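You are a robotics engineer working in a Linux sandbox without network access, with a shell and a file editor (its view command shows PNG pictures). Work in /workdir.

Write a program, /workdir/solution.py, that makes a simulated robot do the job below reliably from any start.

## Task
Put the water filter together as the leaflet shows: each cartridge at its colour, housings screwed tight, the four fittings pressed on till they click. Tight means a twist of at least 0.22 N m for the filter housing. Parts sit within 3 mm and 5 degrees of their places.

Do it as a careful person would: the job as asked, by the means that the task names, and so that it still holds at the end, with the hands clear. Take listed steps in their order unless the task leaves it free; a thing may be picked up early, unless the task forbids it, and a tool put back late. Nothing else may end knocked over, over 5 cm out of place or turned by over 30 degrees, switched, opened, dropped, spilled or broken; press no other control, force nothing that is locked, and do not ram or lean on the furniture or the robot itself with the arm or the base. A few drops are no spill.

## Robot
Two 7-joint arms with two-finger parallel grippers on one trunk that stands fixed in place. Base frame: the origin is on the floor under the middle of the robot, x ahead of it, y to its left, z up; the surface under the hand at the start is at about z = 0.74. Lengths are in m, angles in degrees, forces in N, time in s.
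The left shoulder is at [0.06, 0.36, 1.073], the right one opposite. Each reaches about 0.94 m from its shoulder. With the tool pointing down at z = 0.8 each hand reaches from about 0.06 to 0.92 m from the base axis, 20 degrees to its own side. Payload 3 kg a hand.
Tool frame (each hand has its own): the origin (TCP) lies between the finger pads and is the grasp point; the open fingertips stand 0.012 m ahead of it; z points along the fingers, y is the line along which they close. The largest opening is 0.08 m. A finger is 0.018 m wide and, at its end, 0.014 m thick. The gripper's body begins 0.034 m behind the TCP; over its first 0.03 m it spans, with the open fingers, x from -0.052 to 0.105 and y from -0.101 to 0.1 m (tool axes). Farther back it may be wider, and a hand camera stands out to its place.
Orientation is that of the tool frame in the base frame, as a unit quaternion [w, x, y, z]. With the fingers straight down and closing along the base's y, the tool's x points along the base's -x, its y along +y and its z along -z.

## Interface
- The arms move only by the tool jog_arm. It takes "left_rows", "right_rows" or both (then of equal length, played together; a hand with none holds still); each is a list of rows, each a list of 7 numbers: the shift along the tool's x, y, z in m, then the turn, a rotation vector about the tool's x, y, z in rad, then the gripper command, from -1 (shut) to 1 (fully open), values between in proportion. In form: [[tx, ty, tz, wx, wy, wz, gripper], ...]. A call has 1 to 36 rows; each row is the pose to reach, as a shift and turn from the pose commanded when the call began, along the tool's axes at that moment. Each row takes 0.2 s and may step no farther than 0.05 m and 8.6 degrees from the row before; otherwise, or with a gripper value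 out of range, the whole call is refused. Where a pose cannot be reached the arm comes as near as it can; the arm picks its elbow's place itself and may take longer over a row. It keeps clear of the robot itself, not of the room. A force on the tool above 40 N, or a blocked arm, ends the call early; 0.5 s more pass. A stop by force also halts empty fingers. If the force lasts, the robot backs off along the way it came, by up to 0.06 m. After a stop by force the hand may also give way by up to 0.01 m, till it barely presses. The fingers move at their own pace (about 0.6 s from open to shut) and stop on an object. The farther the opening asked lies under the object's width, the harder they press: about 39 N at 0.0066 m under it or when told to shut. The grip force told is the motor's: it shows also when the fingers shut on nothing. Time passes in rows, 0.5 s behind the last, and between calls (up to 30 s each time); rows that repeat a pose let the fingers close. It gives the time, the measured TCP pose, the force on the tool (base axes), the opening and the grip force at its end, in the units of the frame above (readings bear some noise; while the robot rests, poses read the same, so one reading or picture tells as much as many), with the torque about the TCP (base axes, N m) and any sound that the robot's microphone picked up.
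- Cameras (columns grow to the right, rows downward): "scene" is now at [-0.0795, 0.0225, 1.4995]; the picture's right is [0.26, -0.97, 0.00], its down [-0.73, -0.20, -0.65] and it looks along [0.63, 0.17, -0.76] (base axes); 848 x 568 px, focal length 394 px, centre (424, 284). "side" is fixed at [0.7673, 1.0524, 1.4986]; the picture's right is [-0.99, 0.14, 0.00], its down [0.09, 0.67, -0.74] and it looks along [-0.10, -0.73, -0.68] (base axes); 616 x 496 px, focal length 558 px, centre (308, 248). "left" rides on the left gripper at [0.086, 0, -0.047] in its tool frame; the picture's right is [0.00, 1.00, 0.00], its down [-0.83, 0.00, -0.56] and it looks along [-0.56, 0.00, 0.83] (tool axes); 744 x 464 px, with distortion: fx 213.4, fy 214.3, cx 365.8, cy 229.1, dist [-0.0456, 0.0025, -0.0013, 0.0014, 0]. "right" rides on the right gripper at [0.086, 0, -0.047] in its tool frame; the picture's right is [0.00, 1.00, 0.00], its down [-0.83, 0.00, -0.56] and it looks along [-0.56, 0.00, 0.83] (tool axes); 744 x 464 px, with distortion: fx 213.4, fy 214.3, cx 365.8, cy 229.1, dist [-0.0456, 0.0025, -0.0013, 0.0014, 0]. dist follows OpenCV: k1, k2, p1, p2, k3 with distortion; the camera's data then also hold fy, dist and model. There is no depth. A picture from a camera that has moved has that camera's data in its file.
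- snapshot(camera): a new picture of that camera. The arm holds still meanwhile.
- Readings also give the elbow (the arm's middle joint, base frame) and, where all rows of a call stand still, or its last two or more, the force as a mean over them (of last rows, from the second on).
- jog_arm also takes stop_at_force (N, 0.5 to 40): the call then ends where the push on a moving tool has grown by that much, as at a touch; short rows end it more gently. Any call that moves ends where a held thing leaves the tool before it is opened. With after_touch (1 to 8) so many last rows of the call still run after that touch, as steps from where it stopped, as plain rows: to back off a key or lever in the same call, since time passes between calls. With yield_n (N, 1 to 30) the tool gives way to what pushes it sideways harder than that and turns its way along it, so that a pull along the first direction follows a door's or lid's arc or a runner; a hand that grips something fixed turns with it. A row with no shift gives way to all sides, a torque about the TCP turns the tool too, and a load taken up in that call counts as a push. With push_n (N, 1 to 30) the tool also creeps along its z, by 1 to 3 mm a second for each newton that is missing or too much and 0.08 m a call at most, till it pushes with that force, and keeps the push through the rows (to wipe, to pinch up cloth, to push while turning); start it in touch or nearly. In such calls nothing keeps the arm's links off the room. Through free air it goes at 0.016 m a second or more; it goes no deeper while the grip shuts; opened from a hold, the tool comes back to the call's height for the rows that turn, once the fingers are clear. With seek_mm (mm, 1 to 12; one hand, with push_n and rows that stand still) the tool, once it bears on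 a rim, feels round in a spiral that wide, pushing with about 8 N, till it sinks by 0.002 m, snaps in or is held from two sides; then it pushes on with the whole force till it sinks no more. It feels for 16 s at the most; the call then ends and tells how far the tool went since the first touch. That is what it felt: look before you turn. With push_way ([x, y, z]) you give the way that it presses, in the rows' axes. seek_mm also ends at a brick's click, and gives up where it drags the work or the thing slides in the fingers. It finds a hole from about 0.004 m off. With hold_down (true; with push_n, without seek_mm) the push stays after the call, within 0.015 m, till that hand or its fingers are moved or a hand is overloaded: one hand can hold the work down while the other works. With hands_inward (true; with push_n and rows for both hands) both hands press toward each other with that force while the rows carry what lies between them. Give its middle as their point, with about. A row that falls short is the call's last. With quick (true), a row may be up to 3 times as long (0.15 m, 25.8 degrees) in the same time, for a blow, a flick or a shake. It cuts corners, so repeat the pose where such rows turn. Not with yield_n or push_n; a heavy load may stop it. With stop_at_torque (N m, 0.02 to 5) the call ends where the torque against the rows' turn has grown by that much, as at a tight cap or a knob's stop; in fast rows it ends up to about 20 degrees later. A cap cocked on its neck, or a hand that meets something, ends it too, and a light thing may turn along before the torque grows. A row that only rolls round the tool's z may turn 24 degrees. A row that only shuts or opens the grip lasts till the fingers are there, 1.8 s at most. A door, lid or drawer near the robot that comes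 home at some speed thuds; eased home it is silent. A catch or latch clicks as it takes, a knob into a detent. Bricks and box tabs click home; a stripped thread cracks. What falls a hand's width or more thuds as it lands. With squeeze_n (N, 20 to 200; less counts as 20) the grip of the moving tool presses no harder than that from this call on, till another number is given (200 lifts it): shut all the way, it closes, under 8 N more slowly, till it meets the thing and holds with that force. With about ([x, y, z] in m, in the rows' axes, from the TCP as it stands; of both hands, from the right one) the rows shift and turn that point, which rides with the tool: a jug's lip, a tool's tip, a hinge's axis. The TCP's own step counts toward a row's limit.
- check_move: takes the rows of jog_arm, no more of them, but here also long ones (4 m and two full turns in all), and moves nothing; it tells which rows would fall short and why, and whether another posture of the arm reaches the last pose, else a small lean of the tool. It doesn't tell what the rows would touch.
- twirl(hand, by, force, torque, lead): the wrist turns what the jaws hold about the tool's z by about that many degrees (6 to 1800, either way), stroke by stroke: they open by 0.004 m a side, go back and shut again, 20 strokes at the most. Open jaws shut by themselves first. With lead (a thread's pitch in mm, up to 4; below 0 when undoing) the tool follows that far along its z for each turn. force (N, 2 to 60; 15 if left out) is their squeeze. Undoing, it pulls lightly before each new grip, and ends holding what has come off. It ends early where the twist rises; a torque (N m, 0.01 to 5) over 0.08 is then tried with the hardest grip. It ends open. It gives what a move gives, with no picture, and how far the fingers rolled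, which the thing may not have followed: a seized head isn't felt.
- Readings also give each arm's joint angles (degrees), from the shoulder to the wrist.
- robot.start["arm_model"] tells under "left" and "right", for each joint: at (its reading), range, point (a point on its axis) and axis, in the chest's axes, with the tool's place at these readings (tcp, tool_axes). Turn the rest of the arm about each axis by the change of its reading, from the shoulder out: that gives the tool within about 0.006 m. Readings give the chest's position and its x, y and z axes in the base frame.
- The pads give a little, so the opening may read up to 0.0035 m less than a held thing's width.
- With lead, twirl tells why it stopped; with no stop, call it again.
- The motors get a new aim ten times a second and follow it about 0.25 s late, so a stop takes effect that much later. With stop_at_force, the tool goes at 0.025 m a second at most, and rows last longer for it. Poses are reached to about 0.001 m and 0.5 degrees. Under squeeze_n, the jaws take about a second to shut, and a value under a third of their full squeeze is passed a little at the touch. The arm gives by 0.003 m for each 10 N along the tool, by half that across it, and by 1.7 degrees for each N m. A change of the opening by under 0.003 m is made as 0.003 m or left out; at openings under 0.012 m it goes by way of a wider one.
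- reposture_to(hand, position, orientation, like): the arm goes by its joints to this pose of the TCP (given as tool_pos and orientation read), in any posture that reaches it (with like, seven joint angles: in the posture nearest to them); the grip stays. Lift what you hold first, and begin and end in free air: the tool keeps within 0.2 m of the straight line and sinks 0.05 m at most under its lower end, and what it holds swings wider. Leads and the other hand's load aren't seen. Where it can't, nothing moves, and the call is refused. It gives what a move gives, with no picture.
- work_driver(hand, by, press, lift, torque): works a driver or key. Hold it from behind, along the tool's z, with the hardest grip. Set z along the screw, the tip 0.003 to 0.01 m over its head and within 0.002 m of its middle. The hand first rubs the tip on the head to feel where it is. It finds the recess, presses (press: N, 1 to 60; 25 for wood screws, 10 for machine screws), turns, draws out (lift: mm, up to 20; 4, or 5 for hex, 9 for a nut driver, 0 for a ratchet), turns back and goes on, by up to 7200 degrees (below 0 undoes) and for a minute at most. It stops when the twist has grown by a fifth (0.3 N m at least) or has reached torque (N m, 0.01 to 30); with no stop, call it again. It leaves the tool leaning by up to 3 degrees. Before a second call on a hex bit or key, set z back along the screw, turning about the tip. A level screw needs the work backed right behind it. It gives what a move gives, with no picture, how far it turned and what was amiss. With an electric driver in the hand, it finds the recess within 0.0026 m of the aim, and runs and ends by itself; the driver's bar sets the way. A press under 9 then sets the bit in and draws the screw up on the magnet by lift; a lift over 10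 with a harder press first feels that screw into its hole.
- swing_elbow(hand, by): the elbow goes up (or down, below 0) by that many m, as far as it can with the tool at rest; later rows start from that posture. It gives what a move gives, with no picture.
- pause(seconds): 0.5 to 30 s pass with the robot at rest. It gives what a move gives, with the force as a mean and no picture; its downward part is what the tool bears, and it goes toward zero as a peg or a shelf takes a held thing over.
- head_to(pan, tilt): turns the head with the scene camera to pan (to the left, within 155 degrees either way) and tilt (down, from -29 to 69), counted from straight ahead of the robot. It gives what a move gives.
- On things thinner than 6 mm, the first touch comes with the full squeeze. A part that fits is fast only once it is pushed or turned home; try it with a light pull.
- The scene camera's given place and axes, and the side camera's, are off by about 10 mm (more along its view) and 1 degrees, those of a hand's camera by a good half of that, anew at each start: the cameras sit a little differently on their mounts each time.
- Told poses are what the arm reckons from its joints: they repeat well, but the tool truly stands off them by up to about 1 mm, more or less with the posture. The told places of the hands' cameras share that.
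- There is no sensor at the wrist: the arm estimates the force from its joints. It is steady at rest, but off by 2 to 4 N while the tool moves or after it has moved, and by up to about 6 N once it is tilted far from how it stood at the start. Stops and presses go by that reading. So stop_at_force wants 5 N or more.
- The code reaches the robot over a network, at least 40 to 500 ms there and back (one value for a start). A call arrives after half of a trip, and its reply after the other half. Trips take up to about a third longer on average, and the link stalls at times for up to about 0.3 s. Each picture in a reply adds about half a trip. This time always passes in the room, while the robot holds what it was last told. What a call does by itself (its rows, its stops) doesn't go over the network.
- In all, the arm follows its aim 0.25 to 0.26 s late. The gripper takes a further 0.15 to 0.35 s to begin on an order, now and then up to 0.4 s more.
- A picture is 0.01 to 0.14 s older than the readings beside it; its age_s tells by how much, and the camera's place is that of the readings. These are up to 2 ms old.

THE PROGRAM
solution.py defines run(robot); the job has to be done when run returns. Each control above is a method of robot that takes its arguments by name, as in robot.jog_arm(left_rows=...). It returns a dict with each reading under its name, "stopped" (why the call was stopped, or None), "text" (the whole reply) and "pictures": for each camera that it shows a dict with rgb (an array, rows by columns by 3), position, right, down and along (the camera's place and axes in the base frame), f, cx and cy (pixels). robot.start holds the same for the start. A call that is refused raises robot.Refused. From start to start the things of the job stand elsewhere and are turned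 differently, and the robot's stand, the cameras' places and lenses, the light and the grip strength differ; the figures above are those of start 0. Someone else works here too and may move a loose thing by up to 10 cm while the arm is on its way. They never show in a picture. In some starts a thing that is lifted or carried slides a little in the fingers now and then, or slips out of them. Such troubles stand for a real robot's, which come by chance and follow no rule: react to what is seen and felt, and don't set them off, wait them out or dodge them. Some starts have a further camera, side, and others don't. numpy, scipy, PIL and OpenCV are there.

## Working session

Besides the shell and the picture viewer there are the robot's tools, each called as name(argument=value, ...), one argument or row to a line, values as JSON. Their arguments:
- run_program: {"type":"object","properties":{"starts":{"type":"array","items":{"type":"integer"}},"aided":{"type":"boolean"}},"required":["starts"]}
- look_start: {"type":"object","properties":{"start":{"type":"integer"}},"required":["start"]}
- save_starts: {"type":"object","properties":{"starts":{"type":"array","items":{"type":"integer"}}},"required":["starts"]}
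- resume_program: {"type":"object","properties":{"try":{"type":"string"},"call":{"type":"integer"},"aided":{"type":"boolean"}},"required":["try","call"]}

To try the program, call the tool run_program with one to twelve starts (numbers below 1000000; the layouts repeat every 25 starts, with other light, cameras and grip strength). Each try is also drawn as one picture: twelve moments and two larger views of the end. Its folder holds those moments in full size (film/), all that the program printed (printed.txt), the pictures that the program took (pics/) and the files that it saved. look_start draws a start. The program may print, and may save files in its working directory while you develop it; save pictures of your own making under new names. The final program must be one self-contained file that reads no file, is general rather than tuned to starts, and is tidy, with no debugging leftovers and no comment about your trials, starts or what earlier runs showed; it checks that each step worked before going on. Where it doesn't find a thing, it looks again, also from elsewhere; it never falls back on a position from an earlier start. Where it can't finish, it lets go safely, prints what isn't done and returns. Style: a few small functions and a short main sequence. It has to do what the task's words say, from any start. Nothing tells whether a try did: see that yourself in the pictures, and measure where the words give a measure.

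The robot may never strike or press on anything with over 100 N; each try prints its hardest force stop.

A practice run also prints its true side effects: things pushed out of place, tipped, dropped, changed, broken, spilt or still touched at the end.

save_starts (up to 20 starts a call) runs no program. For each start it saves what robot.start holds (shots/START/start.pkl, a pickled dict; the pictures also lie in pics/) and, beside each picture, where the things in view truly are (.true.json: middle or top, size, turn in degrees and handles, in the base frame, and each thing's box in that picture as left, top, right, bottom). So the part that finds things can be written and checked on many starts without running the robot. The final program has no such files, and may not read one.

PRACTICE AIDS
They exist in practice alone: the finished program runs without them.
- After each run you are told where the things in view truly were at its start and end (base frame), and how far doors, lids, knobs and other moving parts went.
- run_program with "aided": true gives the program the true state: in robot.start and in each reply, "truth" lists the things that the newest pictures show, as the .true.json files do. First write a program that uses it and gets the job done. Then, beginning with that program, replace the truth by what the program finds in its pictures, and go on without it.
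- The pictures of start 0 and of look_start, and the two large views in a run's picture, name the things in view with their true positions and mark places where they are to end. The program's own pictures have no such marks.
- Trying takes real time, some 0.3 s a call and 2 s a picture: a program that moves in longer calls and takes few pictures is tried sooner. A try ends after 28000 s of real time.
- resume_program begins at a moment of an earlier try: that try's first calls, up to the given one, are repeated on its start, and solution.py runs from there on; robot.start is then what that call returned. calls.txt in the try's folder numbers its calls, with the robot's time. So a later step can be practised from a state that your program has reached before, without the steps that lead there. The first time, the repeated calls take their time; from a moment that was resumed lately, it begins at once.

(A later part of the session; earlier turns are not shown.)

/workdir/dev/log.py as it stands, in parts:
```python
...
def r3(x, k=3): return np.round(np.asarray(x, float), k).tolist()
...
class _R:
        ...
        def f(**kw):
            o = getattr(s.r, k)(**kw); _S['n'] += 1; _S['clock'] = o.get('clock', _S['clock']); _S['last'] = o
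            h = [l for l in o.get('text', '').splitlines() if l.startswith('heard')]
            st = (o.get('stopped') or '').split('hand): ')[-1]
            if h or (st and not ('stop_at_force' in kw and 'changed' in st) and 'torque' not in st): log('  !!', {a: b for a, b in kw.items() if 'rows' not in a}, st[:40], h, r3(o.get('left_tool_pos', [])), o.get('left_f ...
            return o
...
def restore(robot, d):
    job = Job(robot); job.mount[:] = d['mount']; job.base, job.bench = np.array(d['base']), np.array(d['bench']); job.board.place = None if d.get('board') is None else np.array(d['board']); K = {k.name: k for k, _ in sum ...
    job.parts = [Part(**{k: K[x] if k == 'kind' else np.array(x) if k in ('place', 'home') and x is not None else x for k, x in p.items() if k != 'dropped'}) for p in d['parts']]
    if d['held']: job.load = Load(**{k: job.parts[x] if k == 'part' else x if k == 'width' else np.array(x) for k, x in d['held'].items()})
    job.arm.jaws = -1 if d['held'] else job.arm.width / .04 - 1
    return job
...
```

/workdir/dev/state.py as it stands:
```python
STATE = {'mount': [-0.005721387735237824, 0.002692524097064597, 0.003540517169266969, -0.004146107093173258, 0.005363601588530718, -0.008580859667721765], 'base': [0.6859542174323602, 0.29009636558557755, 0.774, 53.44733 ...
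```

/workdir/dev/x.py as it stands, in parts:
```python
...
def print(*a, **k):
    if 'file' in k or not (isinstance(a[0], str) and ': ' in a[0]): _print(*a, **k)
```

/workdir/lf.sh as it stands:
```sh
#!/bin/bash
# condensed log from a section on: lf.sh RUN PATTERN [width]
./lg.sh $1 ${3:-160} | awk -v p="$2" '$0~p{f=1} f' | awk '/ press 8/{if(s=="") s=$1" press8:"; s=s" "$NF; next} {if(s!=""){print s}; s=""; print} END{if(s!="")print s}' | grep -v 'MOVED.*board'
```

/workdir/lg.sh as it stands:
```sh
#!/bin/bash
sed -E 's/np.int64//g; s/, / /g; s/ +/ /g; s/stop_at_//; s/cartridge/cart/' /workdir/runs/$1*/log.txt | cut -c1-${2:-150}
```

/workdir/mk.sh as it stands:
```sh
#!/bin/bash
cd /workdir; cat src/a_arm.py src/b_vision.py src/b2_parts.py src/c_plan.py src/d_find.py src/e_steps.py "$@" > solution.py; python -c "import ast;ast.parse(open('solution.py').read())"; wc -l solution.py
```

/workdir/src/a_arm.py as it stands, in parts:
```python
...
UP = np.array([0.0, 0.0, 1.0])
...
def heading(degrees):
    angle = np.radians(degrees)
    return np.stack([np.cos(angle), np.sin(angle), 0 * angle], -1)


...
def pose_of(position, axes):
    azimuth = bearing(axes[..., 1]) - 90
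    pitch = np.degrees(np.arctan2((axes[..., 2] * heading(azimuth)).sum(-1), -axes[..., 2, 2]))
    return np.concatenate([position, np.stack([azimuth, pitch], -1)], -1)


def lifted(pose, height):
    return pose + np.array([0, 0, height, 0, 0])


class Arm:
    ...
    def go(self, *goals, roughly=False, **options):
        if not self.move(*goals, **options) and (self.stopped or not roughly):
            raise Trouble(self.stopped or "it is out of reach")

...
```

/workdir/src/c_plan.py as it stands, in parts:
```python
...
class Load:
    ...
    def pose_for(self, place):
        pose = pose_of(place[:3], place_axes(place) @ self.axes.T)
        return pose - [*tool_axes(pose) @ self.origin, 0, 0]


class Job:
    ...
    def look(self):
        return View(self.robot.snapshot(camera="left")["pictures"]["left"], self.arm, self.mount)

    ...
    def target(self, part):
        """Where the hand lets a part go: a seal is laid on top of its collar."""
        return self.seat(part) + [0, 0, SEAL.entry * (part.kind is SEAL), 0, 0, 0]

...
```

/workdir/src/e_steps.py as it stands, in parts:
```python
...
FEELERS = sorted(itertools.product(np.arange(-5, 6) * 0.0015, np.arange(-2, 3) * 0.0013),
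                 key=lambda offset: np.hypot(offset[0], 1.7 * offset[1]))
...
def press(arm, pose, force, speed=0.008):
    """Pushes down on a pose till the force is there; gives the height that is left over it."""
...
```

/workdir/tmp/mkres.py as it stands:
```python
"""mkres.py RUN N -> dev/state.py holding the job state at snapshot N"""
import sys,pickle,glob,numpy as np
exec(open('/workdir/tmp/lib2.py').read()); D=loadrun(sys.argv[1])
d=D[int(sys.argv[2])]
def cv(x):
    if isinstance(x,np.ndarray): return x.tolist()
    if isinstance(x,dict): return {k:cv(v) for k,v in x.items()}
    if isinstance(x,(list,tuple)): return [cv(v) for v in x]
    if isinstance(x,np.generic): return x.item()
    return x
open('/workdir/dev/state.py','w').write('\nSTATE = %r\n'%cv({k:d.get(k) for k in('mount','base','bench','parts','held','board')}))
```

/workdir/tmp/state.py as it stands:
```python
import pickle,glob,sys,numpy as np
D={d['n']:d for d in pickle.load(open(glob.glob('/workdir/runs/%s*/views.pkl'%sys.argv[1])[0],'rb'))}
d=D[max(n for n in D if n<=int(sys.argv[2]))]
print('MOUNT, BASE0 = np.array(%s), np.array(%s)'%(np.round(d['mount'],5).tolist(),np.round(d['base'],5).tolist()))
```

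```bash
cd /workdir && for r in 54 58 66 56 63 68 70 71 74; do echo "## $r"; ./lf.sh 044_start$r '===== spout' 150 | grep -v -e ' base ok' -e ' sight ' -e MOVED -e '=====' -e '!!' | sed -n '1p;3,14p' | cut -c1-200; done
```

```text
## 54
 588 1067 plan [180.0 5.0 0.014 0.0 0.098 0.01] pick [-31.0 10.0] False swing 15 0s
 594 1076 spout True False [0.8389 0.6648 0.7480 134 -4 -3] [0.34] err [-0.7 0.1 -0.6] yaw 0.5 tilt 5
 599 1085 taken 0.0101 0.0101 dz 0.2
 604 1096 load SLID ([0.3] 'err [-2.0 2.4 1.9] yaw -0.2 tilt 1') 0.0101 [0.4479 0.2436 0.7643 134 -1 -1]err [-0.1 -0.7 -1.0] yaw -0.2 tilt 1
 608 1101 load ok ([0.29] 'err [0.8 -0.6 -1.2] yaw -0.1 tilt 2') 0.0101 
610 press8: -0.7
 611 1110 press 33 left -6.0
## 58
 498 950 plan [180.0 0.0 0.014 0.0 0.098 0.01] pick [-51.0 5.0] False swing 0 1s
 504 959 spout True False [0.8294 0.6094 0.7480 129 -4 -3] [0.48] err [-1.0 0.7 -0.6] yaw 0.3 tilt 5
 509 969 taken 0.0101 0.0101 dz -0.7
 514 979 load SLID ([0.3] 'err [-1.3 1.1 0.2] yaw -0.0 tilt 1') 0.0101 [0.4821 0.2183 0.7624 145 -1 -2]err [-0.3 0.1 -0.3] yaw -0.0 tilt 1
 517 984 load ok ([0.36] 'err [-0.5 0.1 -0.3] yaw -0.4 tilt 3') 0.0101 
519 press8: 1.3
 520 992 press 33 left -3.3
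## 66
 543 919 plan [180.0 5.0 0.014 0.0 0.098 0.01] pick [-31.0 10.0] False swing 0 1s
 549 928 spout True False [0.8276 0.6775 0.7480 149 -3 -4] [0.23] err [0.5 0.3 0.4] yaw -0.7 tilt 6
 554 936 taken 0.0101 0.0101 dz 0.3
 559 946 load SLID ([0.28] 'err [0.2 -0.8 2.6] yaw -0.3 tilt 2') 0.0099 [0.4633 0.2413 0.7626 135 1 1]err [-1.3 -0.0 3.1] yaw -0.3 tilt 2
 562 950 load SLID ([0.22] 'err [2.9 -4.4 3.6] yaw 0.4 tilt 1') 0.0099 [0.5486 0.1578 0.8000 135 0 -0]err [-0.4 -0.7 0.9] yaw 0.4 tilt 1
 564 952 load ok ([0.35] 'err [-0.1 0.2 0.9] yaw -0.1 tilt 1') 0.0099 
566 press8: 1.2
 567 959 press 33 left 0.0
## 56
 502 857 plan [180.0 5.0 0.014 0.0 0.098 0.01] pick [-34.0 10.0] False swing 0 0s
 508 866 spout True False [0.8323 0.6658 0.7480 146 -3 -4] [0.4] err [-1.2 1.7 -0.6] yaw 0.7 tilt 5
 513 874 taken 0.0099 0.0099 dz 0.1
 518 884 load ok ([0.27] 'err [-0.6 0.8 0.4] yaw 0.4 tilt 1') 0.0099 
 521 888 load ok ([0.29] 'err [-1.2 1.5 0.6] yaw 0.4 tilt 0') 0.0099 
523 press8: 1.4
 524 896 press 33 left -0.2
## 63
 502 960 plan [180.0 0.0 0.014 0.0 0.098 0.01] pick [-45.0 5.0] False swing 0 1s
 508 969 spout True False [0.7814 0.6387 0.7480 135 -4 -4] [0.4] err [-0.6 -0.4 -0.6] yaw 0.1 tilt 6
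 513 978 taken 0.01 0.01 dz -0.6
 518 988 load SLID ([0.29] 'err [0.1 -0.1 -0.1] yaw -0.4 tilt 1') 0.01 [0.4792 0.2631 0.7741 131 -2 -2]err [1.1 -1.6 -1.7] yaw -0.4 tilt 1
 521 993 load ok ([0.42] 'err [0.9 -1.0 -2.2] yaw 0.6 tilt 1') 0.01 
523 press8: -0.9
 524 1001 press 33 left -5.5
## 68
 522 1059 plan [180.0 5.0 0.014 0.0 0.098 0.01] pick [-33.0 10.0] False swing 0 0s
 528 1070 spout True False [0.8232 0.6650 0.7480 147 -3 -4] [0.43] err [-0.5 0.6 -0.6] yaw 0.8 tilt 5
 533 1081 taken 0.0103 0.0103 dz 0.7
 538 1092 load ok ([0.29] 'err [-1.3 2.0 1.4] yaw -0.1 tilt 0') 0.0099 
 541 1097 load ok ([0.24] 'err [-1.3 1.9 1.0] yaw -0.1 tilt 1') 0.0099 
543 press8: 2.2
 544 1106 press 33 left -0.8
## 70
 548 877 plan [180.0 0.0 0.014 0.0 0.098 0.01] pick [-42.0 5.0] False swing 0 1s
 554 886 spout True False [0.8289 0.6293 0.7480 138 -3 -4] [0.49] err [0.1 -0.6 0.4] yaw 0.2 tilt 6
 559 893 taken 0.0101 0.0101 dz 0.1
 564 903 load ok ([0.33] 'err [0.1 -0.5 -0.0] yaw 0.3 tilt 1') 0.0101 
 567 907 load ok ([0.35] 'err [0.1 -0.8 -0.2] yaw 0.3 tilt 1') 0.0101 
569 press8: 0.6
 570 914 press 33 left -4.2
## 71
 587 951 plan [180.0 0.0 0.014 0.0 0.098 0.01] pick [-54.0 5.0] False swing 0 1s
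 593 959 spout True False [0.8279 0.6004 0.7480 126 -4 -3] [0.39] err [-0.6 1.5 -0.6] yaw 0.1 tilt 5
 598 967 taken 0.0101 0.0101 dz -0.5
 603 976 load ok ([0.2] 'err [-0.0 1.4 0.8] yaw -0.4 tilt 0') 0.0101 
 606 980 load ok ([0.3] 'err [-0.8 1.5 0.7] yaw -0.4 tilt 1') 0.0101 
608 press8: 1.2
 609 988 press 33 left -7.2
## 74
 493 862 plan [180.0 0.0 0.014 0.0 0.098 0.01] pick [-37.0 5.0] False swing 0 0s
 499 870 spout True False [0.7942 0.6400 0.7480 143 -3 -4] [0.53] err [-1.7 0.7 -0.6] yaw 1.0 tilt 5
 504 879 taken 0.01 0.01 dz 0.4
 509 888 load ok ([0.26] 'err [-1.0 1.2 2.1] yaw -0.1 tilt 2') 0.0099 
 512 892 load ok ([0.28] 'err [-1.3 0.9 1.8] yaw -0.1 tilt 2') 0.0099 
514 press8: 3.5
 515 901 press 33 left -4.3
```

```bash
cd /workdir && python tmp/mkres.py 044_start72 586 && cat > dev/x6.py <<'E'

def run(robot):
    robot = _R(robot); job = restore(robot, STATE); arm = job.arm
    part = job.load.part
    home = job.load.pose_for(job.target(part)); ah, sd = heading(home[3]), heading(home[3] + 90)
    def show(tag):
        o = _S['last']; f = np.array(o['left_ft_force']); job.look()
        t = [t for t in _S['truth'] if t['name'] == 'spout'][0]; b = [t for t in _S['truth'] if t['name'] == 'filter base']
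        d = (np.array(t['centre']) - arm.position) * 1000
        print(tag, 'hand', r3([(arm.position - home[:3]) @ v * 1000 for v in (ah, sd, UP)], 1), 'p %.1f' % pose_of(arm.position, arm.axes)[4], 'spout', r3([d @ ah, d @ sd, d[2]], 1), t['tilt'], r3(np.array(t['size']) * 1000, 0), 'F', r3([f @ ah, f @ sd, f[2]], 1), b and b[0]['centre'][:2].tolist())
    arm.go(lifted(home, .028)); show('start')
    for a, s in FEELERS[:11] + [(.0045, 0), (.003, .0013), (.003, -.0013), (.0045, .0013), (.0045, -.0013), (.006, 0)]:
        pose = home + np.r_[a * ah + s * sd, 0, 0]
        arm.go(lifted(pose, .019), speed=.05)
        left = press(arm, pose, 8, .012); show('%.1f %.1f' % (a * 1000, s * 1000))
        if left < .008: break
        arm.go(lifted(arm.pose, .019 - left), speed=.05)
E
./mk.sh dev/log.py dev/state.py dev/x6.py
```

```text
1569 solution.py
```

resume_program(
  try="044_start72",
  call=586,
  aided=true,
)

```text
start 72: the program crashed; ended at 956 s after 2 calls; force stops 4, the hardest at 74 N; side effects: wf spout is still touched; picture: runs/045_start72/film.png
truly, at the start (base frame, m): filter base middle [0.677, 0.284, 0.765], turned -143.0 degrees; housing seal middle [0.641, 0.448, 0.758], turned -131.0 degrees; sediment cartridge middle [0.804, 0.504, 0.785], turned -137.0 degrees; housing seal middle [0.59, 0.387, 0.758], turned -131.0 degrees; carbon cartridge middle [0.903, 0.588, 0.785], turned -144.0 degrees; housing seal middle [0.538, 0.326, 0.758], turned -131.0 degrees; mineral cartridge middle [0.898, 0.416, 0.785], turned -139.0 degrees; filter housing middle [0.522, 0.091, 0.794], turned -134.0 degrees; filter housing middle [0.381, 0.229, 0.794], turned -140.0 degrees; filter housing middle [0.37, 0.055,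 0.794], turned -152.0 degrees; spout middle [0.811, 0.681, 0.801], turned -126.0 degrees; tap knob middle [0.729, 0.536, 0.758], turned -126.0 degrees; inlet elbow middle [0.786, 0.625, 0.766], turned -126.0 degrees; drain stopper middle [0.758, 0.577, 0.762], turned -126.0 degrees; feeder leaflet middle [0.651, -0.015, 0.873], turned 45.0 degrees; seal board middle [0.59, 0.387, 0.749], turned -130.0 degrees
truly, at the end (base frame, m): filter base middle [0.655, 0.288, 0.765], turned -142.0 degrees; housing seal middle [0.659, 0.291, 0.776], turned -149.0 degrees; sediment cartridge middle [0.729, 0.344, 0.819], turned -167.0 degrees; housing seal middle [0.729, 0.344, 0.776], turned -100.0 degrees; carbon cartridge middle [0.659, 0.29, 0.82], turned -145.0 degrees; housing seal middle [0.589, 0.237, 0.776], turned -122.0 degrees; mineral cartridge middle [0.589, 0.237, 0.819], turned -178.0 degrees; filter housing middle [0.588, 0.237, 0.832], turned 39.0 degrees; filter housing middle [0.728, 0.344, 0.832], turned 62.0 degrees; filter housing middle [0.658, 0.29, 0.832], turned 3.0 degrees; spout middle [0.531, 0.188, 0.857], turned -142.0 degrees; tap knob middle [0.515, 0.211, 0.784], turned 149.0 degrees; inlet elbow middle [0.794, 0.374, 0.792], turned -142.0 degrees; drain stopper middle [0.769, 0.406, 0.788], turned 124.0 degrees; feeder leaflet middle [0.651, -0.015, 0.873], turned 45.0 degrees; seal board middle [0.59, 0.387, 0.749], turned -130.0 degrees
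Traceback (most recent call last):
  File "solution.py", line 1563, in run
    arm.go(lifted(home, .028)); show('start')
                                ~~~~^^^^^^^^^
  File "solution.py", line 1562, in show
    print(tag, 'hand', r3([(arm.position - home[:3]) @ v * 1000 for v in (ah, sd, UP)], 1), 'p %.1f' % pose_of(arm.position, arm.axes)[4], 'spout', r3([d @ ah, d @ sd, d[2]], 1), t['tilt'], r3(np.array(t['size']) * 1000, 0), 'F', r3([f @ ah, f @ sd, f[2]], 1), b and b[0]['centre'][:2].tolist())
                                                                                                                                                                                                                                                                           ^^^^^^^^^^^^^^^^^^^^^^^^^
AttributeError: 'list' object has no attribute 'tolist'
```

```bash
cd /workdir && sed -i "s/b\[0\]\['centre'\]\[:2\].tolist()/b[0]['centre'][:2]/" dev/x6.py && ./mk.sh dev/log.py dev/state.py dev/x6.py; grep -h '!!' runs/044_start72/log.txt | cut -c1-200 | head -12
```

```text
1569 solution.py
  86  146   !! {'stop_at_force': 32} the force on the tool passed its limit a [] [0.756, 0.339, 0.791] [-2.6, 0.2, 5.3] 0.0506
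 115  190   !! {'stop_at_force': 32} the force on the tool passed its limit a [] [0.687, 0.286, 0.791] [-2.0, 2.4, 6.2] 0.0504
 190  299   !! {'stop_at_force': 32} the force on the tool passed its limit a [] [0.686, 0.285, 0.851] [0.5, -0.2, -2.7] 0.0374
 442  728   !! {'stop_at_force': 8} the force on the tool changed by as much ['heard: snap'] [0.77, 0.404, 0.805] [-0.7, 3.4, -2.7] 0.0167
 494  828   !! {'stop_at_force': 33} the force on the tool changed by as much ['heard: snap'] [0.794, 0.371, 0.804] [-0.2, 1.8, 2.7] 0.0282
 563  920   !! {'stop_at_force': 33} the force on the tool passed its limit a ['heard: snap'] [0.515, 0.211, 0.789] [1.9, 1.4, 1.1] 0.024
```

resume_program(
  try="044_start72",
  call=586,
  aided=true,
)

```text
start 72: the program ran to its end; ended at 960 s after 5 calls; force stops 0; side effects: wf spout is still touched; picture: runs/046_start72/film.png
truly, at the start (base frame, m): filter base middle [0.677, 0.284, 0.765], turned -143.0 degrees; housing seal middle [0.641, 0.448, 0.758], turned -131.0 degrees; sediment cartridge middle [0.804, 0.504, 0.785], turned -137.0 degrees; housing seal middle [0.59, 0.387, 0.758], turned -131.0 degrees; carbon cartridge middle [0.903, 0.588, 0.785], turned -144.0 degrees; housing seal middle [0.538, 0.326, 0.758], turned -131.0 degrees; mineral cartridge middle [0.898, 0.416, 0.785], turned -139.0 degrees; filter housing middle [0.522, 0.091, 0.794], turned -134.0 degrees; filter housing middle [0.381, 0.229, 0.794], turned -140.0 degrees; filter housing middle [0.37, 0.055, 0.794], turned -152.0 degrees; spout middle [0.811, 0.681, 0.801], turned -126.0 degrees; tap knob middle [0.729, 0.536, 0.758], turned -126.0 degrees; inlet elbow middle [0.786, 0.625, 0.766], turned -126.0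 degrees; drain stopper middle [0.758, 0.577, 0.762], turned -126.0 degrees; feeder leaflet middle [0.651, -0.015, 0.873], turned 45.0 degrees; seal board middle [0.59, 0.387, 0.749], turned -130.0 degrees
truly, at the end (base frame, m): filter base middle [0.655, 0.288, 0.765], turned -142.0 degrees; housing seal middle [0.659, 0.291, 0.776], turned -149.0 degrees; sediment cartridge middle [0.729, 0.344, 0.819], turned -167.0 degrees; housing seal middle [0.729, 0.344, 0.776], turned -100.0 degrees; carbon cartridge middle [0.659, 0.29, 0.82], turned -145.0 degrees; housing seal middle [0.589, 0.237, 0.776], turned -122.0 degrees; mineral cartridge middle [0.589, 0.237, 0.819], turned -178.0 degrees; filter housing middle [0.588, 0.237, 0.832], turned 39.0 degrees; filter housing middle [0.728, 0.344, 0.832], turned 62.0 degrees; filter housing middle [0.658, 0.29, 0.832], turned 3.0 degrees; spout middle [0.533, 0.188, 0.829], turned -143.0 degrees; tap knob middle [0.515, 0.211, 0.784], turned 149.0 degrees; inlet elbow middle [0.794, 0.374, 0.792], turned -142.0 degrees; drain stopper middle [0.769, 0.406, 0.788], turned 124.0 degrees; seal board middle [0.59, 0.387, 0.749], turned -130.0 degrees; feeder leaflet middle [0.651, -0.015, 0.873], turned 45.0 degrees
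start hand [-0.7, -0.1, 27.5] p -2.6 spout [-5.2, -0.4, -43.7] 2 [19.0, 53.0, 106.0] F [-0.6, 0.6, 0.3] [0.655, 0.288]
0.0 0.0 hand [0.1, 0.6, -0.3] p -2.6 spout [-4.8, 0.5, -43.9] 1 [19.0, 53.0, 106.0] F [-0.3, 0.2, 0.3] [0.655, 0.288]
```

```bash
cd /workdir; wc -l src/*.py dev/log.py; cat src/a_arm.py
```

```text
  161 src/a_arm.py
  146 src/b2_parts.py
  248 src/b_vision.py
  302 src/c_plan.py
  253 src/d_find.py
  332 src/e_steps.py
  108 dev/log.py
 1550 total
"""Assembles the water filter with the left arm and its hand camera.

A pose is [x, y, z, azimuth, pitch]: the camera faces along the azimuth and the
fingers lean that way by the pitch, so the jaws always close level.
"""
import contextlib
import copy
import itertools
from dataclasses import dataclass

import cv2
import numpy as np
from scipy.linalg import block_diag
from scipy.ndimage import gaussian_filter1d
from scipy.spatial.transform import Rotation

UP = np.array([0.0, 0.0, 1.0])
EASY_POINT, EASY_JOINTS = [0.45, 0.45, 1.12], [0, 0, 0, 120, 0, 60, 0]


class Trouble(Exception):
    """A step did not work."""


# ---------------------------------------------------------------- the arm

def unit(vector):
    return vector / (np.linalg.norm(vector, axis=-1, keepdims=True) + 1e-12)


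def turned(vector):
    return Rotation.from_rotvec(vector).as_matrix()


def heading(degrees):
    angle = np.radians(degrees)
    return np.stack([np.cos(angle), np.sin(angle), 0 * angle], -1)


def bearing(vector):
    return np.degrees(np.arctan2(vector[..., 1], vector[..., 0]))


def wrapped(degrees, middle=0):
    return (degrees - middle + 180) % 360 - 180 + middle


def tool_axes(pose):
    ahead, side, pitch = heading(pose[..., 3]), heading(pose[..., 3] + 90), np.radians(pose[..., 4:])
    along = ahead * np.sin(pitch) - UP * np.cos(pitch)
    return np.stack([np.cross(side, along), side, along], -1)


def pose_of(position, axes):
    azimuth = bearing(axes[..., 1]) - 90
    pitch = np.degrees(np.arctan2((axes[..., 2] * heading(azimuth)).sum(-1), -axes[..., 2, 2]))
    return np.concatenate([position, np.stack([azimuth, pitch], -1)], -1)


def lifted(pose, height):
    return pose + np.array([0, 0, height, 0, 0])


class Arm:
    """One arm. Rows count from the commanded pose, so that is tracked as `aim`."""

    def __init__(self, robot, side):
        self.robot, self.side, self.clicked = robot, side, False
        self.shoulder = np.array([0.06, 0.36 if side == "left" else -0.36, 1.073])
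        self.read(robot.start)
        self.aim, self.aim_axes, self.jaws = self.position, self.axes, 1.0

    def read(self, reply):
        w, x, y, z = reply[self.side + "_orientation"]
        self.axes = Rotation.from_quat([x, y, z, w]).as_matrix()
        self.position = np.array(reply[self.side + "_tool_pos"])
        self.width, self.joints = reply[self.side + "_gripper_width"], reply[self.side + "_joint angles"]
        self.stopped, self.short = reply.get("stopped") or "", "out of reach" in reply.get("text", "")
        for line in reply.get("text", "").splitlines():
            if line.startswith("heard") and ("snap" in line or "pop" in line):
                self.clicked = line.rfind("snap") > line.rfind("pop")

    def unwound(self, pose):
        """The same pose, with the azimuth counted in the wrist's range."""
        middle = bearing(pose[:3] - self.shoulder) - 45
        return np.array([*pose[:3], wrapped(pose[3], middle), pose[4]])

    @property
    def pose(self):
        return self.unwound(pose_of(self.aim, self.aim_axes))

    def row(self, pose):
        turn = Rotation.from_matrix(self.aim_axes.T @ tool_axes(pose)).as_rotvec()
        return [*map(float, (pose[:3] - self.aim) @ self.aim_axes), *map(float, turn), self.jaws]

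    def play(self, poses, **options):
        """One call. The aim then follows the reading, by half where they nearly agree."""
        rows = {self.side + "_rows": [self.row(pose) for pose in poses]}
        try:
            self.read(self.robot.jog_arm(**rows, **options))
        except self.robot.Refused as refusal:
            raise Trouble(refusal) from None
        goal, axes = poses[-1][:3], tool_axes(poses[-1])
        miss, tilt = self.position - goal, Rotation.from_matrix(self.axes @ axes.T).as_rotvec()
        self.short &= bool(np.linalg.norm(miss) > 0.004 or np.linalg.norm(tilt) > 0.05)
        share = 1.0 if self.short or self.stopped or np.linalg.norm(miss) > 0.0012 else 0.5
        if self.stopped and "stop_at_force" in options and np.linalg.norm(miss[:2]) < 0.004:
            miss, tilt = miss * UP, 0 * tilt  # a descent that ends at a touch stays aimed along its line
        self.aim, self.aim_axes = goal + share * miss, turned(share * tilt) @ axes

    def move(self, *goals, speed=0.18, spin=38, **options):
        """Goes through poses in straight lines; False if it was stopped or fell short."""
        way = np.array([self.pose, *map(self.unwound, goals)])
        steps = np.abs(np.diff(way, axis=0))
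        times = np.cumsum([0, *np.maximum(np.linalg.norm(steps[:, :3], axis=1) / speed, steps[:, 3:].sum(1) / spin)])
        ticks = np.linspace(0, times[-1], int(times[-1] / 0.2) + 2)[1:]
        poses = [*np.transpose([np.interp(ticks, times, column) for column in way.T]), way[-1]]
        while poses:
            count = 20 if len(poses) > 22 else 22
            self.play(poses[:count], **options)
            if self.stopped or self.short:
                return False
            poses = poses[count:]
        return True

    def go(self, *goals, roughly=False, **options):
        if not self.move(*goals, **options) and (self.stopped or not roughly):
            raise Trouble(self.stopped or "it is out of reach")

    def untwist(self):
        """Brings joints that have wound up back to an easy posture, high over the table."""
        self.go(np.r_[self.aim[:2], 1.08, self.pose[3:]], roughly=True)
        self.go(np.r_[EASY_POINT, self.pose[3:]], roughly=True)
        with contextlib.suppress(self.robot.Refused):
            self.read(self.robot.reposture_to(hand=self.side, position=EASY_POINT, orientation=[0, 0, 1, 0], like=EASY_JOINTS))
            self.aim, self.aim_axes = self.position, self.axes

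    def grip(self, width, **options):
        self.jaws = float(np.clip(width / 0.04 - 1, -1, 1))
        self.play([self.pose], **options)
        return self.width


def box_points(*spans):
    """Points on the faces of a box, at most 12 mm apart."""
    points = np.array(list(itertools.product(*[np.linspace(a, b, int(abs(b - a) / 0.012) + 2) for a, b in spans])))
    return points[((points == points.min(0)) | (points == points.max(0))).any(1)]


def finger_points(width):
    half = np.vstack([box_points((-0.009, 0.009), (width / 2, width / 2 + 0.014), (-0.01, 0.012)),
                      box_points((-0.01, 0.01), (width / 2 + 0.015, width / 2 + 0.026), (-0.034, -0.02))])
    return np.vstack([half, half * [1, -1, 1]])


BODY = np.vstack([box_points((-0.021, 0.021), (-0.101, 0.101), (-0.07, -0.034)),
                  box_points((-0.03, 0.03), (-0.101, 0.101), (-0.11, -0.10)),
                  box_points((-0.052, -0.025), (-0.017, 0.017), (-0.08, -0.043)),
                  box_points((0.072, 0.107), (-0.015, 0.015), (-0.08, -0.04)),
                  box_points((0.02, 0.08), (-0.015, 0.015), (-0.07, -0.06))])
```

```bash
cd /workdir; sed -n 1,520p src/e_steps.py
```

```text
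# ---------------------------------------------------------------- taking and putting

# Offsets (ahead, sideways) at which a seat is felt for; a part is known less well along the jaws than between them.
FEELERS = sorted(itertools.product(np.arange(-5, 6) * 0.0015, np.arange(-2, 3) * 0.0013),
                 key=lambda offset: np.hypot(offset[0], 1.7 * offset[1]))


def approach(job, part):
    """Comes down over a part, looking on the way; searches or plans anew if it is not where it was."""
    for _ in range(5):
        known, searched = part.place, part.lost
        if part.lost and part.touched:
            hunt(job, part)
        elif part.lost:
            survey(job, [])  # its neighbours may have been moved with it
        sure = searched and np.linalg.norm((part.place - known)[:3]) < 0.004
        way, known = plan(job, part), part.place
        job.arm.jaws = (way.grip[5] + part.kind.play) / 0.04 - 1
        for height in (0.11, 0.045):
            travel(job, lifted(way.pick(part), height))
            view = job.look()
            seen = follow(job, part, view) or sure
            shift = np.linalg.norm((part.place - known)[:4] * [1, 1, 1, 0.0005])
            part.lost = not seen or (shift > 0.02 and not part.touched)
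            if part.lost or shift > 0.008:
                break
            for other in job.loose(part):
                if height > 0.1 and not other.kind.rest and np.linalg.norm((other.place - known)[:2]) < 0.2:
                    follow(job, other, view)
        else:
            return way
    raise Trouble("it does not stay in one place")


def take(job, part, way):
    """Grips a part and lifts it clear."""
    arm, pose = job.arm, way.pick(part)
    arm.go(lifted(pose, 0.035))
    if arm.move(lifted(pose, 0.004), speed=0.025, stop_at_force=8):
        arm.move(lifted(pose, -0.003 * (part.kind is SEAL)), speed=0.006, stop_at_force=8)
    if arm.position[2] > pose[2] + 0.0025:
        raise Trouble("the fingers met something")
    origin, axes = in_hand(way.grip)
    origin += (pose[:3] - arm.position) @ arm.axes * [1, 0, 1]
    if abs(arm.grip(0, squeeze_n=20 if part.kind is SEAL else 200) - way.grip[5]) > 0.003:
        raise Trouble("the grip missed")
    part.place = part.kind.spun(part.place, way.pick_turn)
    job.load, part.touched, arm.clicked = Load(part, origin, axes, arm.width), True, False
    arm.go(lifted(pose, 0.02), speed=0.03)


def align(job, part, way):
    """Carries the load low to the front of the base, then over where it goes; gives the pose that it will have there."""
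    def goal():
        return job.load.pose_for(way.put(job, part))

    def settled():
        view = job.look()
        if way.spot is not None and part.kind.stemmed:
            sight(job, job.board, [uncovered(job, view)], [job.board.place])
        return sight_load(job, view) & (not on_base or view.eye[2] < job.base[2] + 0.04 or sight_base(job, view))

    on_base = way.put(job, part)[2] > job.base[2] - 0.001
    if on_base and part.kind is not SEAL:
        porch = goal() + [*(0.1 - part.seat[1]) * heading(job.base[3] + 90), 0, 0]
        porch[2] = safe_heights(job, porch[None])[0]
        travel(job, porch)
        settled()
    for _ in range(5):
        travel(job, lifted(goal(), 0.014 + (part.kind.entry if way.spot is None else 0.014) * (part.kind is not SEAL)))
        if settled():
            return goal()
    raise Trouble("it does not come into line")


def press(arm, pose, force, speed=0.008):
    """Pushes down on a pose till the force is there; gives the height that is left over it."""
    arm.move(lifted(pose, -0.004 - force / 1500), speed=speed, stop_at_force=force)
    if not arm.stopped:
        arm.go(lifted(pose, 0.002))
    elif "force" not in arm.stopped and not arm.clicked:
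        raise Trouble(arm.stopped)
    return arm.position[2] - pose[2]


def feel(arm, home, force, slack, count):
    """Lowers the load till it is within the slack of home; at a rim it tries round about. Gives the pose, or None."""
    height = arm.position[2] - home[2]
    for ahead, side in FEELERS[:count]:
        pose = home + np.r_[ahead * heading(home[3]) + side * heading(home[3] + 90), 0, 0]
        arm.go(lifted(pose, height), speed=0.05)
        left = press(arm, pose, force, 0.012)
        if left < slack:
            return pose
        height = max(left + 0.005, 0.019)
        arm.go(lifted(arm.pose, height - left), speed=0.05)


def feel_in(job, part, way, force, slack):
    """Brings the load into line and lowers it; where it does not go in, looks again."""
    for count in (13, 13, len(FEELERS)):
        pose = feel(job.arm, align(job, part, way), force, slack, count)
        if pose is not None:
            return pose
    raise Trouble("it does not go in")


def let_go(job, play=RELEASE, rise=0.04):
    arm, load = job.arm, job.load
    arm.grip(max(arm.width, load.width if load else 0) + play)
    if load:
        load.part.place, job.load = load.place(arm), None
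    arm.go(lifted(arm.pose, rise), speed=0.08, roughly=True)


def set_down(job, part, way):
    """Lowers the load to a place where it stands or lies by itself, and lets it go."""
    feel_in(job, part, way, 8, 0.008 if part.kind.stemmed and upright(way.spot) else 0.02)
    let_go(job, 0.01)
    part.place = way.put(job, part)


def back_off(job, part):
    """After a mishap: puts back what the hand still holds, or lets go and rises, and the part has to be found anew."""
    arm, load = job.arm, job.load
    if load and "left the tool" not in arm.stopped and arm.width > 0.002:
        with contextlib.suppress(Trouble):
            arm.go(lifted(arm.pose, 0.02), speed=0.05, roughly=True)
            travel(job, lifted(load.pose_for(part.place), 0.03))
            feel(arm, load.pose_for(part.place), 8, 0.008, 13)
    part.lost = True
    with contextlib.suppress(Trouble):
        let_go(job, 0.01, 0.06)


# ---------------------------------------------------------------- the leaflet's steps

def sight_seal(job, part):
    """How the seal lies on its collar."""
    job.arm.go(job.over_base([*part.seat[:2], 0.046, -90, 0]))
    view = job.look()
    sight_base(job, view)
    views, seat = [view.without(view.fingers)], job.seat(part)
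    places = [refine(views, SEAL.shape, seat + [0, 0, height, 0, 0, 0], [0.004, 0.004, 0.004, 0, 10, 10],
                     (12, 8, 6, 4, 2, 1.5, 1.5)) for height in (0.002, 0.012)]
    scores = support(views, SEAL.shape, places)
    place = places[scores.argmax()]
    if scores.max() < 0.15 or np.linalg.norm((place - seat)[:2]) > 0.01:
        raise Trouble("it is not on its collar")
    return place


def fit_seal(job, part, way):
    job.arm.move(align(job, part, way), speed=0.012, stop_at_force=8)
    let_go(job, SEAL.play, 0.025)
    strip_down(job, part)


def caught(job, part):
    """Whether a seal that has fallen lies on a free collar, which then becomes its seat."""
    for seat in job.free_seats(part):
        if np.linalg.norm(placed(np.array(seat[:3]), job.base)[:2] - part.place[:2]) < 0.007:
            part.seat = seat
            return True
    return False


def strip_down(job, part):
    """Levels a seal that lies on its collar and strips it down with the fingertips."""
    arm = job.arm
    arm.jaws = 0.042 / 0.04 - 1
    ring = sight_seal(job, part)
    for _ in range(4):
        turn = wrapped(2 * (bearing(ring[4:]) - job.base[3] + 90)) / 2 * (tilt_of(ring) > 3)
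        pose = job.over_base([*part.seat[:2], 0.0163, np.clip(turn, -58, 58) - 90, 0])
        for width, height in ((0.042, 0.01), (0.051, 0)):
            arm.go(lifted(pose, 0.028))
            arm.grip(width)
            left = press(arm, lifted(pose, height), 32, 0.01)
        arm.go(lifted(pose, 0.028))
        ring = sight_seal(job, part)
        if left < 0.0018 and ring[2] < job.seat(part)[2] + 0.002 and tilt_of(ring) < 4:
            return
    raise Trouble("it does not go down the collar")


def fit_cartridge(job, part, way):
    feel_in(job, part, way, 32, 0.004)
    let_go(job, 0.01)
    views = itertools.chain([face_base(job, part)], views_round(job, job.seat(part), 0.21, 2))
    if not any(match(job, part.kind, [view], job.seat(part))[0] > 0.15 for view in views):
        raise Trouble("it is not in its seat")


def fit_housing(job, part, way):
    feel_in(job, part, way, 8, 0.0135)
    let_go(job, 0.013, 0.012)


def stroke(job, part, spin):
    """Turns a housing on as far as the hand can between its neighbours; True if it is too tight to turn."""
    arm, start = job.arm, job.over_base([*part.seat[:2], 0.096, -32, 0])
    arm.grip(0.068)
    arm.go(start, spin=110, quick=True)
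    if abs(arm.grip(0) - HOUSING.grips[0][5]) > 0.003:
        raise Trouble("the grip missed")
    arm.move(arm.pose - [0, 0, 0, 116, 0], spin=spin, push_n=10, stop_at_torque=0.5)
    return "torque" in arm.stopped and wrapped(start[3] - arm.pose[3]) < 6


def tighten(job, part):
    """Screws a housing down till the twist is there. One that has missed its thread is drawn up till that catches."""
    job.arm.grip(0.068)
    travel(job, job.over_base([*part.seat[:2], 0.1, -32, 0]))
    tight = any(stroke(job, part, 100 if count < 6 else 28) for count in range(12))
    if not tight:
        job.arm.move(lifted(job.arm.pose, 0.012), speed=0.004, stop_at_force=8)
    elif not part.seat[0]:
        draw_nearer(job)
    let_go(job, 0.012, 0.04 if tight else 0.012)
    return tight


def draw_nearer(job):
    """Slides the base a little towards the shoulder by its middle housing: fitting the elbow takes a long reach."""
    arm = job.arm
    arm.grip(0.068)
    arm.go(job.over_base([0, 0, 0.085, -90, 0]))
    arm.grip(0)
    shift = 0.028 * heading(bearing(arm.shoulder - job.base[:3]))
    arm.go(arm.pose + [*shift, 0, 0], speed=0.02)
    arm.go(arm.pose - [*shift / 28, 0, 0])
    job.base = job.base + [*shift * 26 / 28, 0, 0, 0]


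def fit_fitting(job, part, way):
    """Presses a fitting in till it clicks; where the fingers come down too far for that, it grips higher."""
    arm, pose = job.arm, feel_in(job, part, way, 8, 0.008)
    outward = np.r_[heading(bearing(pose[:3] - arm.shoulder)), 0, 0]
    for slants in ((0.0015, 0), (0.0015, 0.003), (0.0015, -0.0015)):
        for slant in slants:
            if not arm.clicked:
                press(arm, pose + slant * outward, 33)
        if arm.clicked:
            let_go(job)
            break
        if part.kind is SPOUT:  # it may stand beside its port, and would topple
            arm.go(lifted(arm.pose, 0.03), speed=0.03)
            pose = feel_in(job, part, way, 8, 0.008)
        else:
            arm.grip(arm.width + RELEASE)
            arm.go(lifted(pose, arm.position[2] - pose[2] + 0.004))
            arm.grip(0)
    if job.load or not arm.clicked:
        raise Trouble("it has not clicked home")


FITTERS = {SEAL: fit_seal, HOUSING: fit_housing, **dict.fromkeys(CARTRIDGES.values(), fit_cartridge),
           **dict.fromkeys(FITTINGS, fit_fitting)}


def face_base(job, part):
    """Looks from the front where the base now stands."""
    travel(job, job.over_base([0.8 * part.seat[0], 0.07, 0.15, -90, 0]))
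    view = job.look()
    sight_base(job, view)
    return view


def bring(job, part):
    """Carries a part to its seat, or to a place on the way there; True once it sits in its seat."""
    if part.lost and part.touched:
        hunt(job, part)
    if part.kind is SEAL and caught(job, part):
        travel(job, lifted(job.over_base([*part.seat[:3], -90, 0]), 0.05))
        strip_down(job, part)
    else:
        way = approach(job, part)
        take(job, part, way)
        if way.spot is not None:
            return set_down(job, part, way)
        FITTERS[part.kind](job, part, way)
    part.fitted = True
    return True


def persist(job, step, part):
    """Repeats a step till it has worked, and backs off after each mishap."""
    for _ in range(8):
        try:
            if step(job, part):
                return
        except Trouble as trouble:
            print(f"{part.kind.name}: {trouble}")
            back_off(job, part)
            face_base(job, part)
    raise Trouble(f"the {part.kind.name} could not be fitted")


def install(job, part):
    persist(job, bring, part)
    if part.kind is HOUSING:
        persist(job, tighten, part)
        face_base(job, part)
    part.done = True


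def in_order(job):
    """The parts step by step, each with its seat; within a step, those in front go first."""
    for step in LEAFLET:
        kinds, front = [kind for kind, _ in step], placed(np.array([-0.1, 0.3, 0]), job.base)
        for _ in step:
            part = min((part for part in job.parts if part.kind in kinds and not part.seat),
                       key=lambda part: np.linalg.norm(part.place[:3] - front))
            part.seat = job.free_seats(part)[0]
            yield part


def run(robot):
    other, job = Arm(robot, "right"), Job(robot)
    try:
        other.move(lifted(other.pose, 0.08))
        other.move(np.array([0.35, -0.4, 1.15, 0, 0]))
        survey(job, calibrate(job))
        for part in in_order(job):
            install(job, part)
    except Trouble as trouble:
        print(f"Stopped: {trouble}. Not done:", ", ".join(part.kind.name for part in job.parts if not part.done))
    with contextlib.suppress(Trouble):
        travel(job, OVERVIEWS[0])
```

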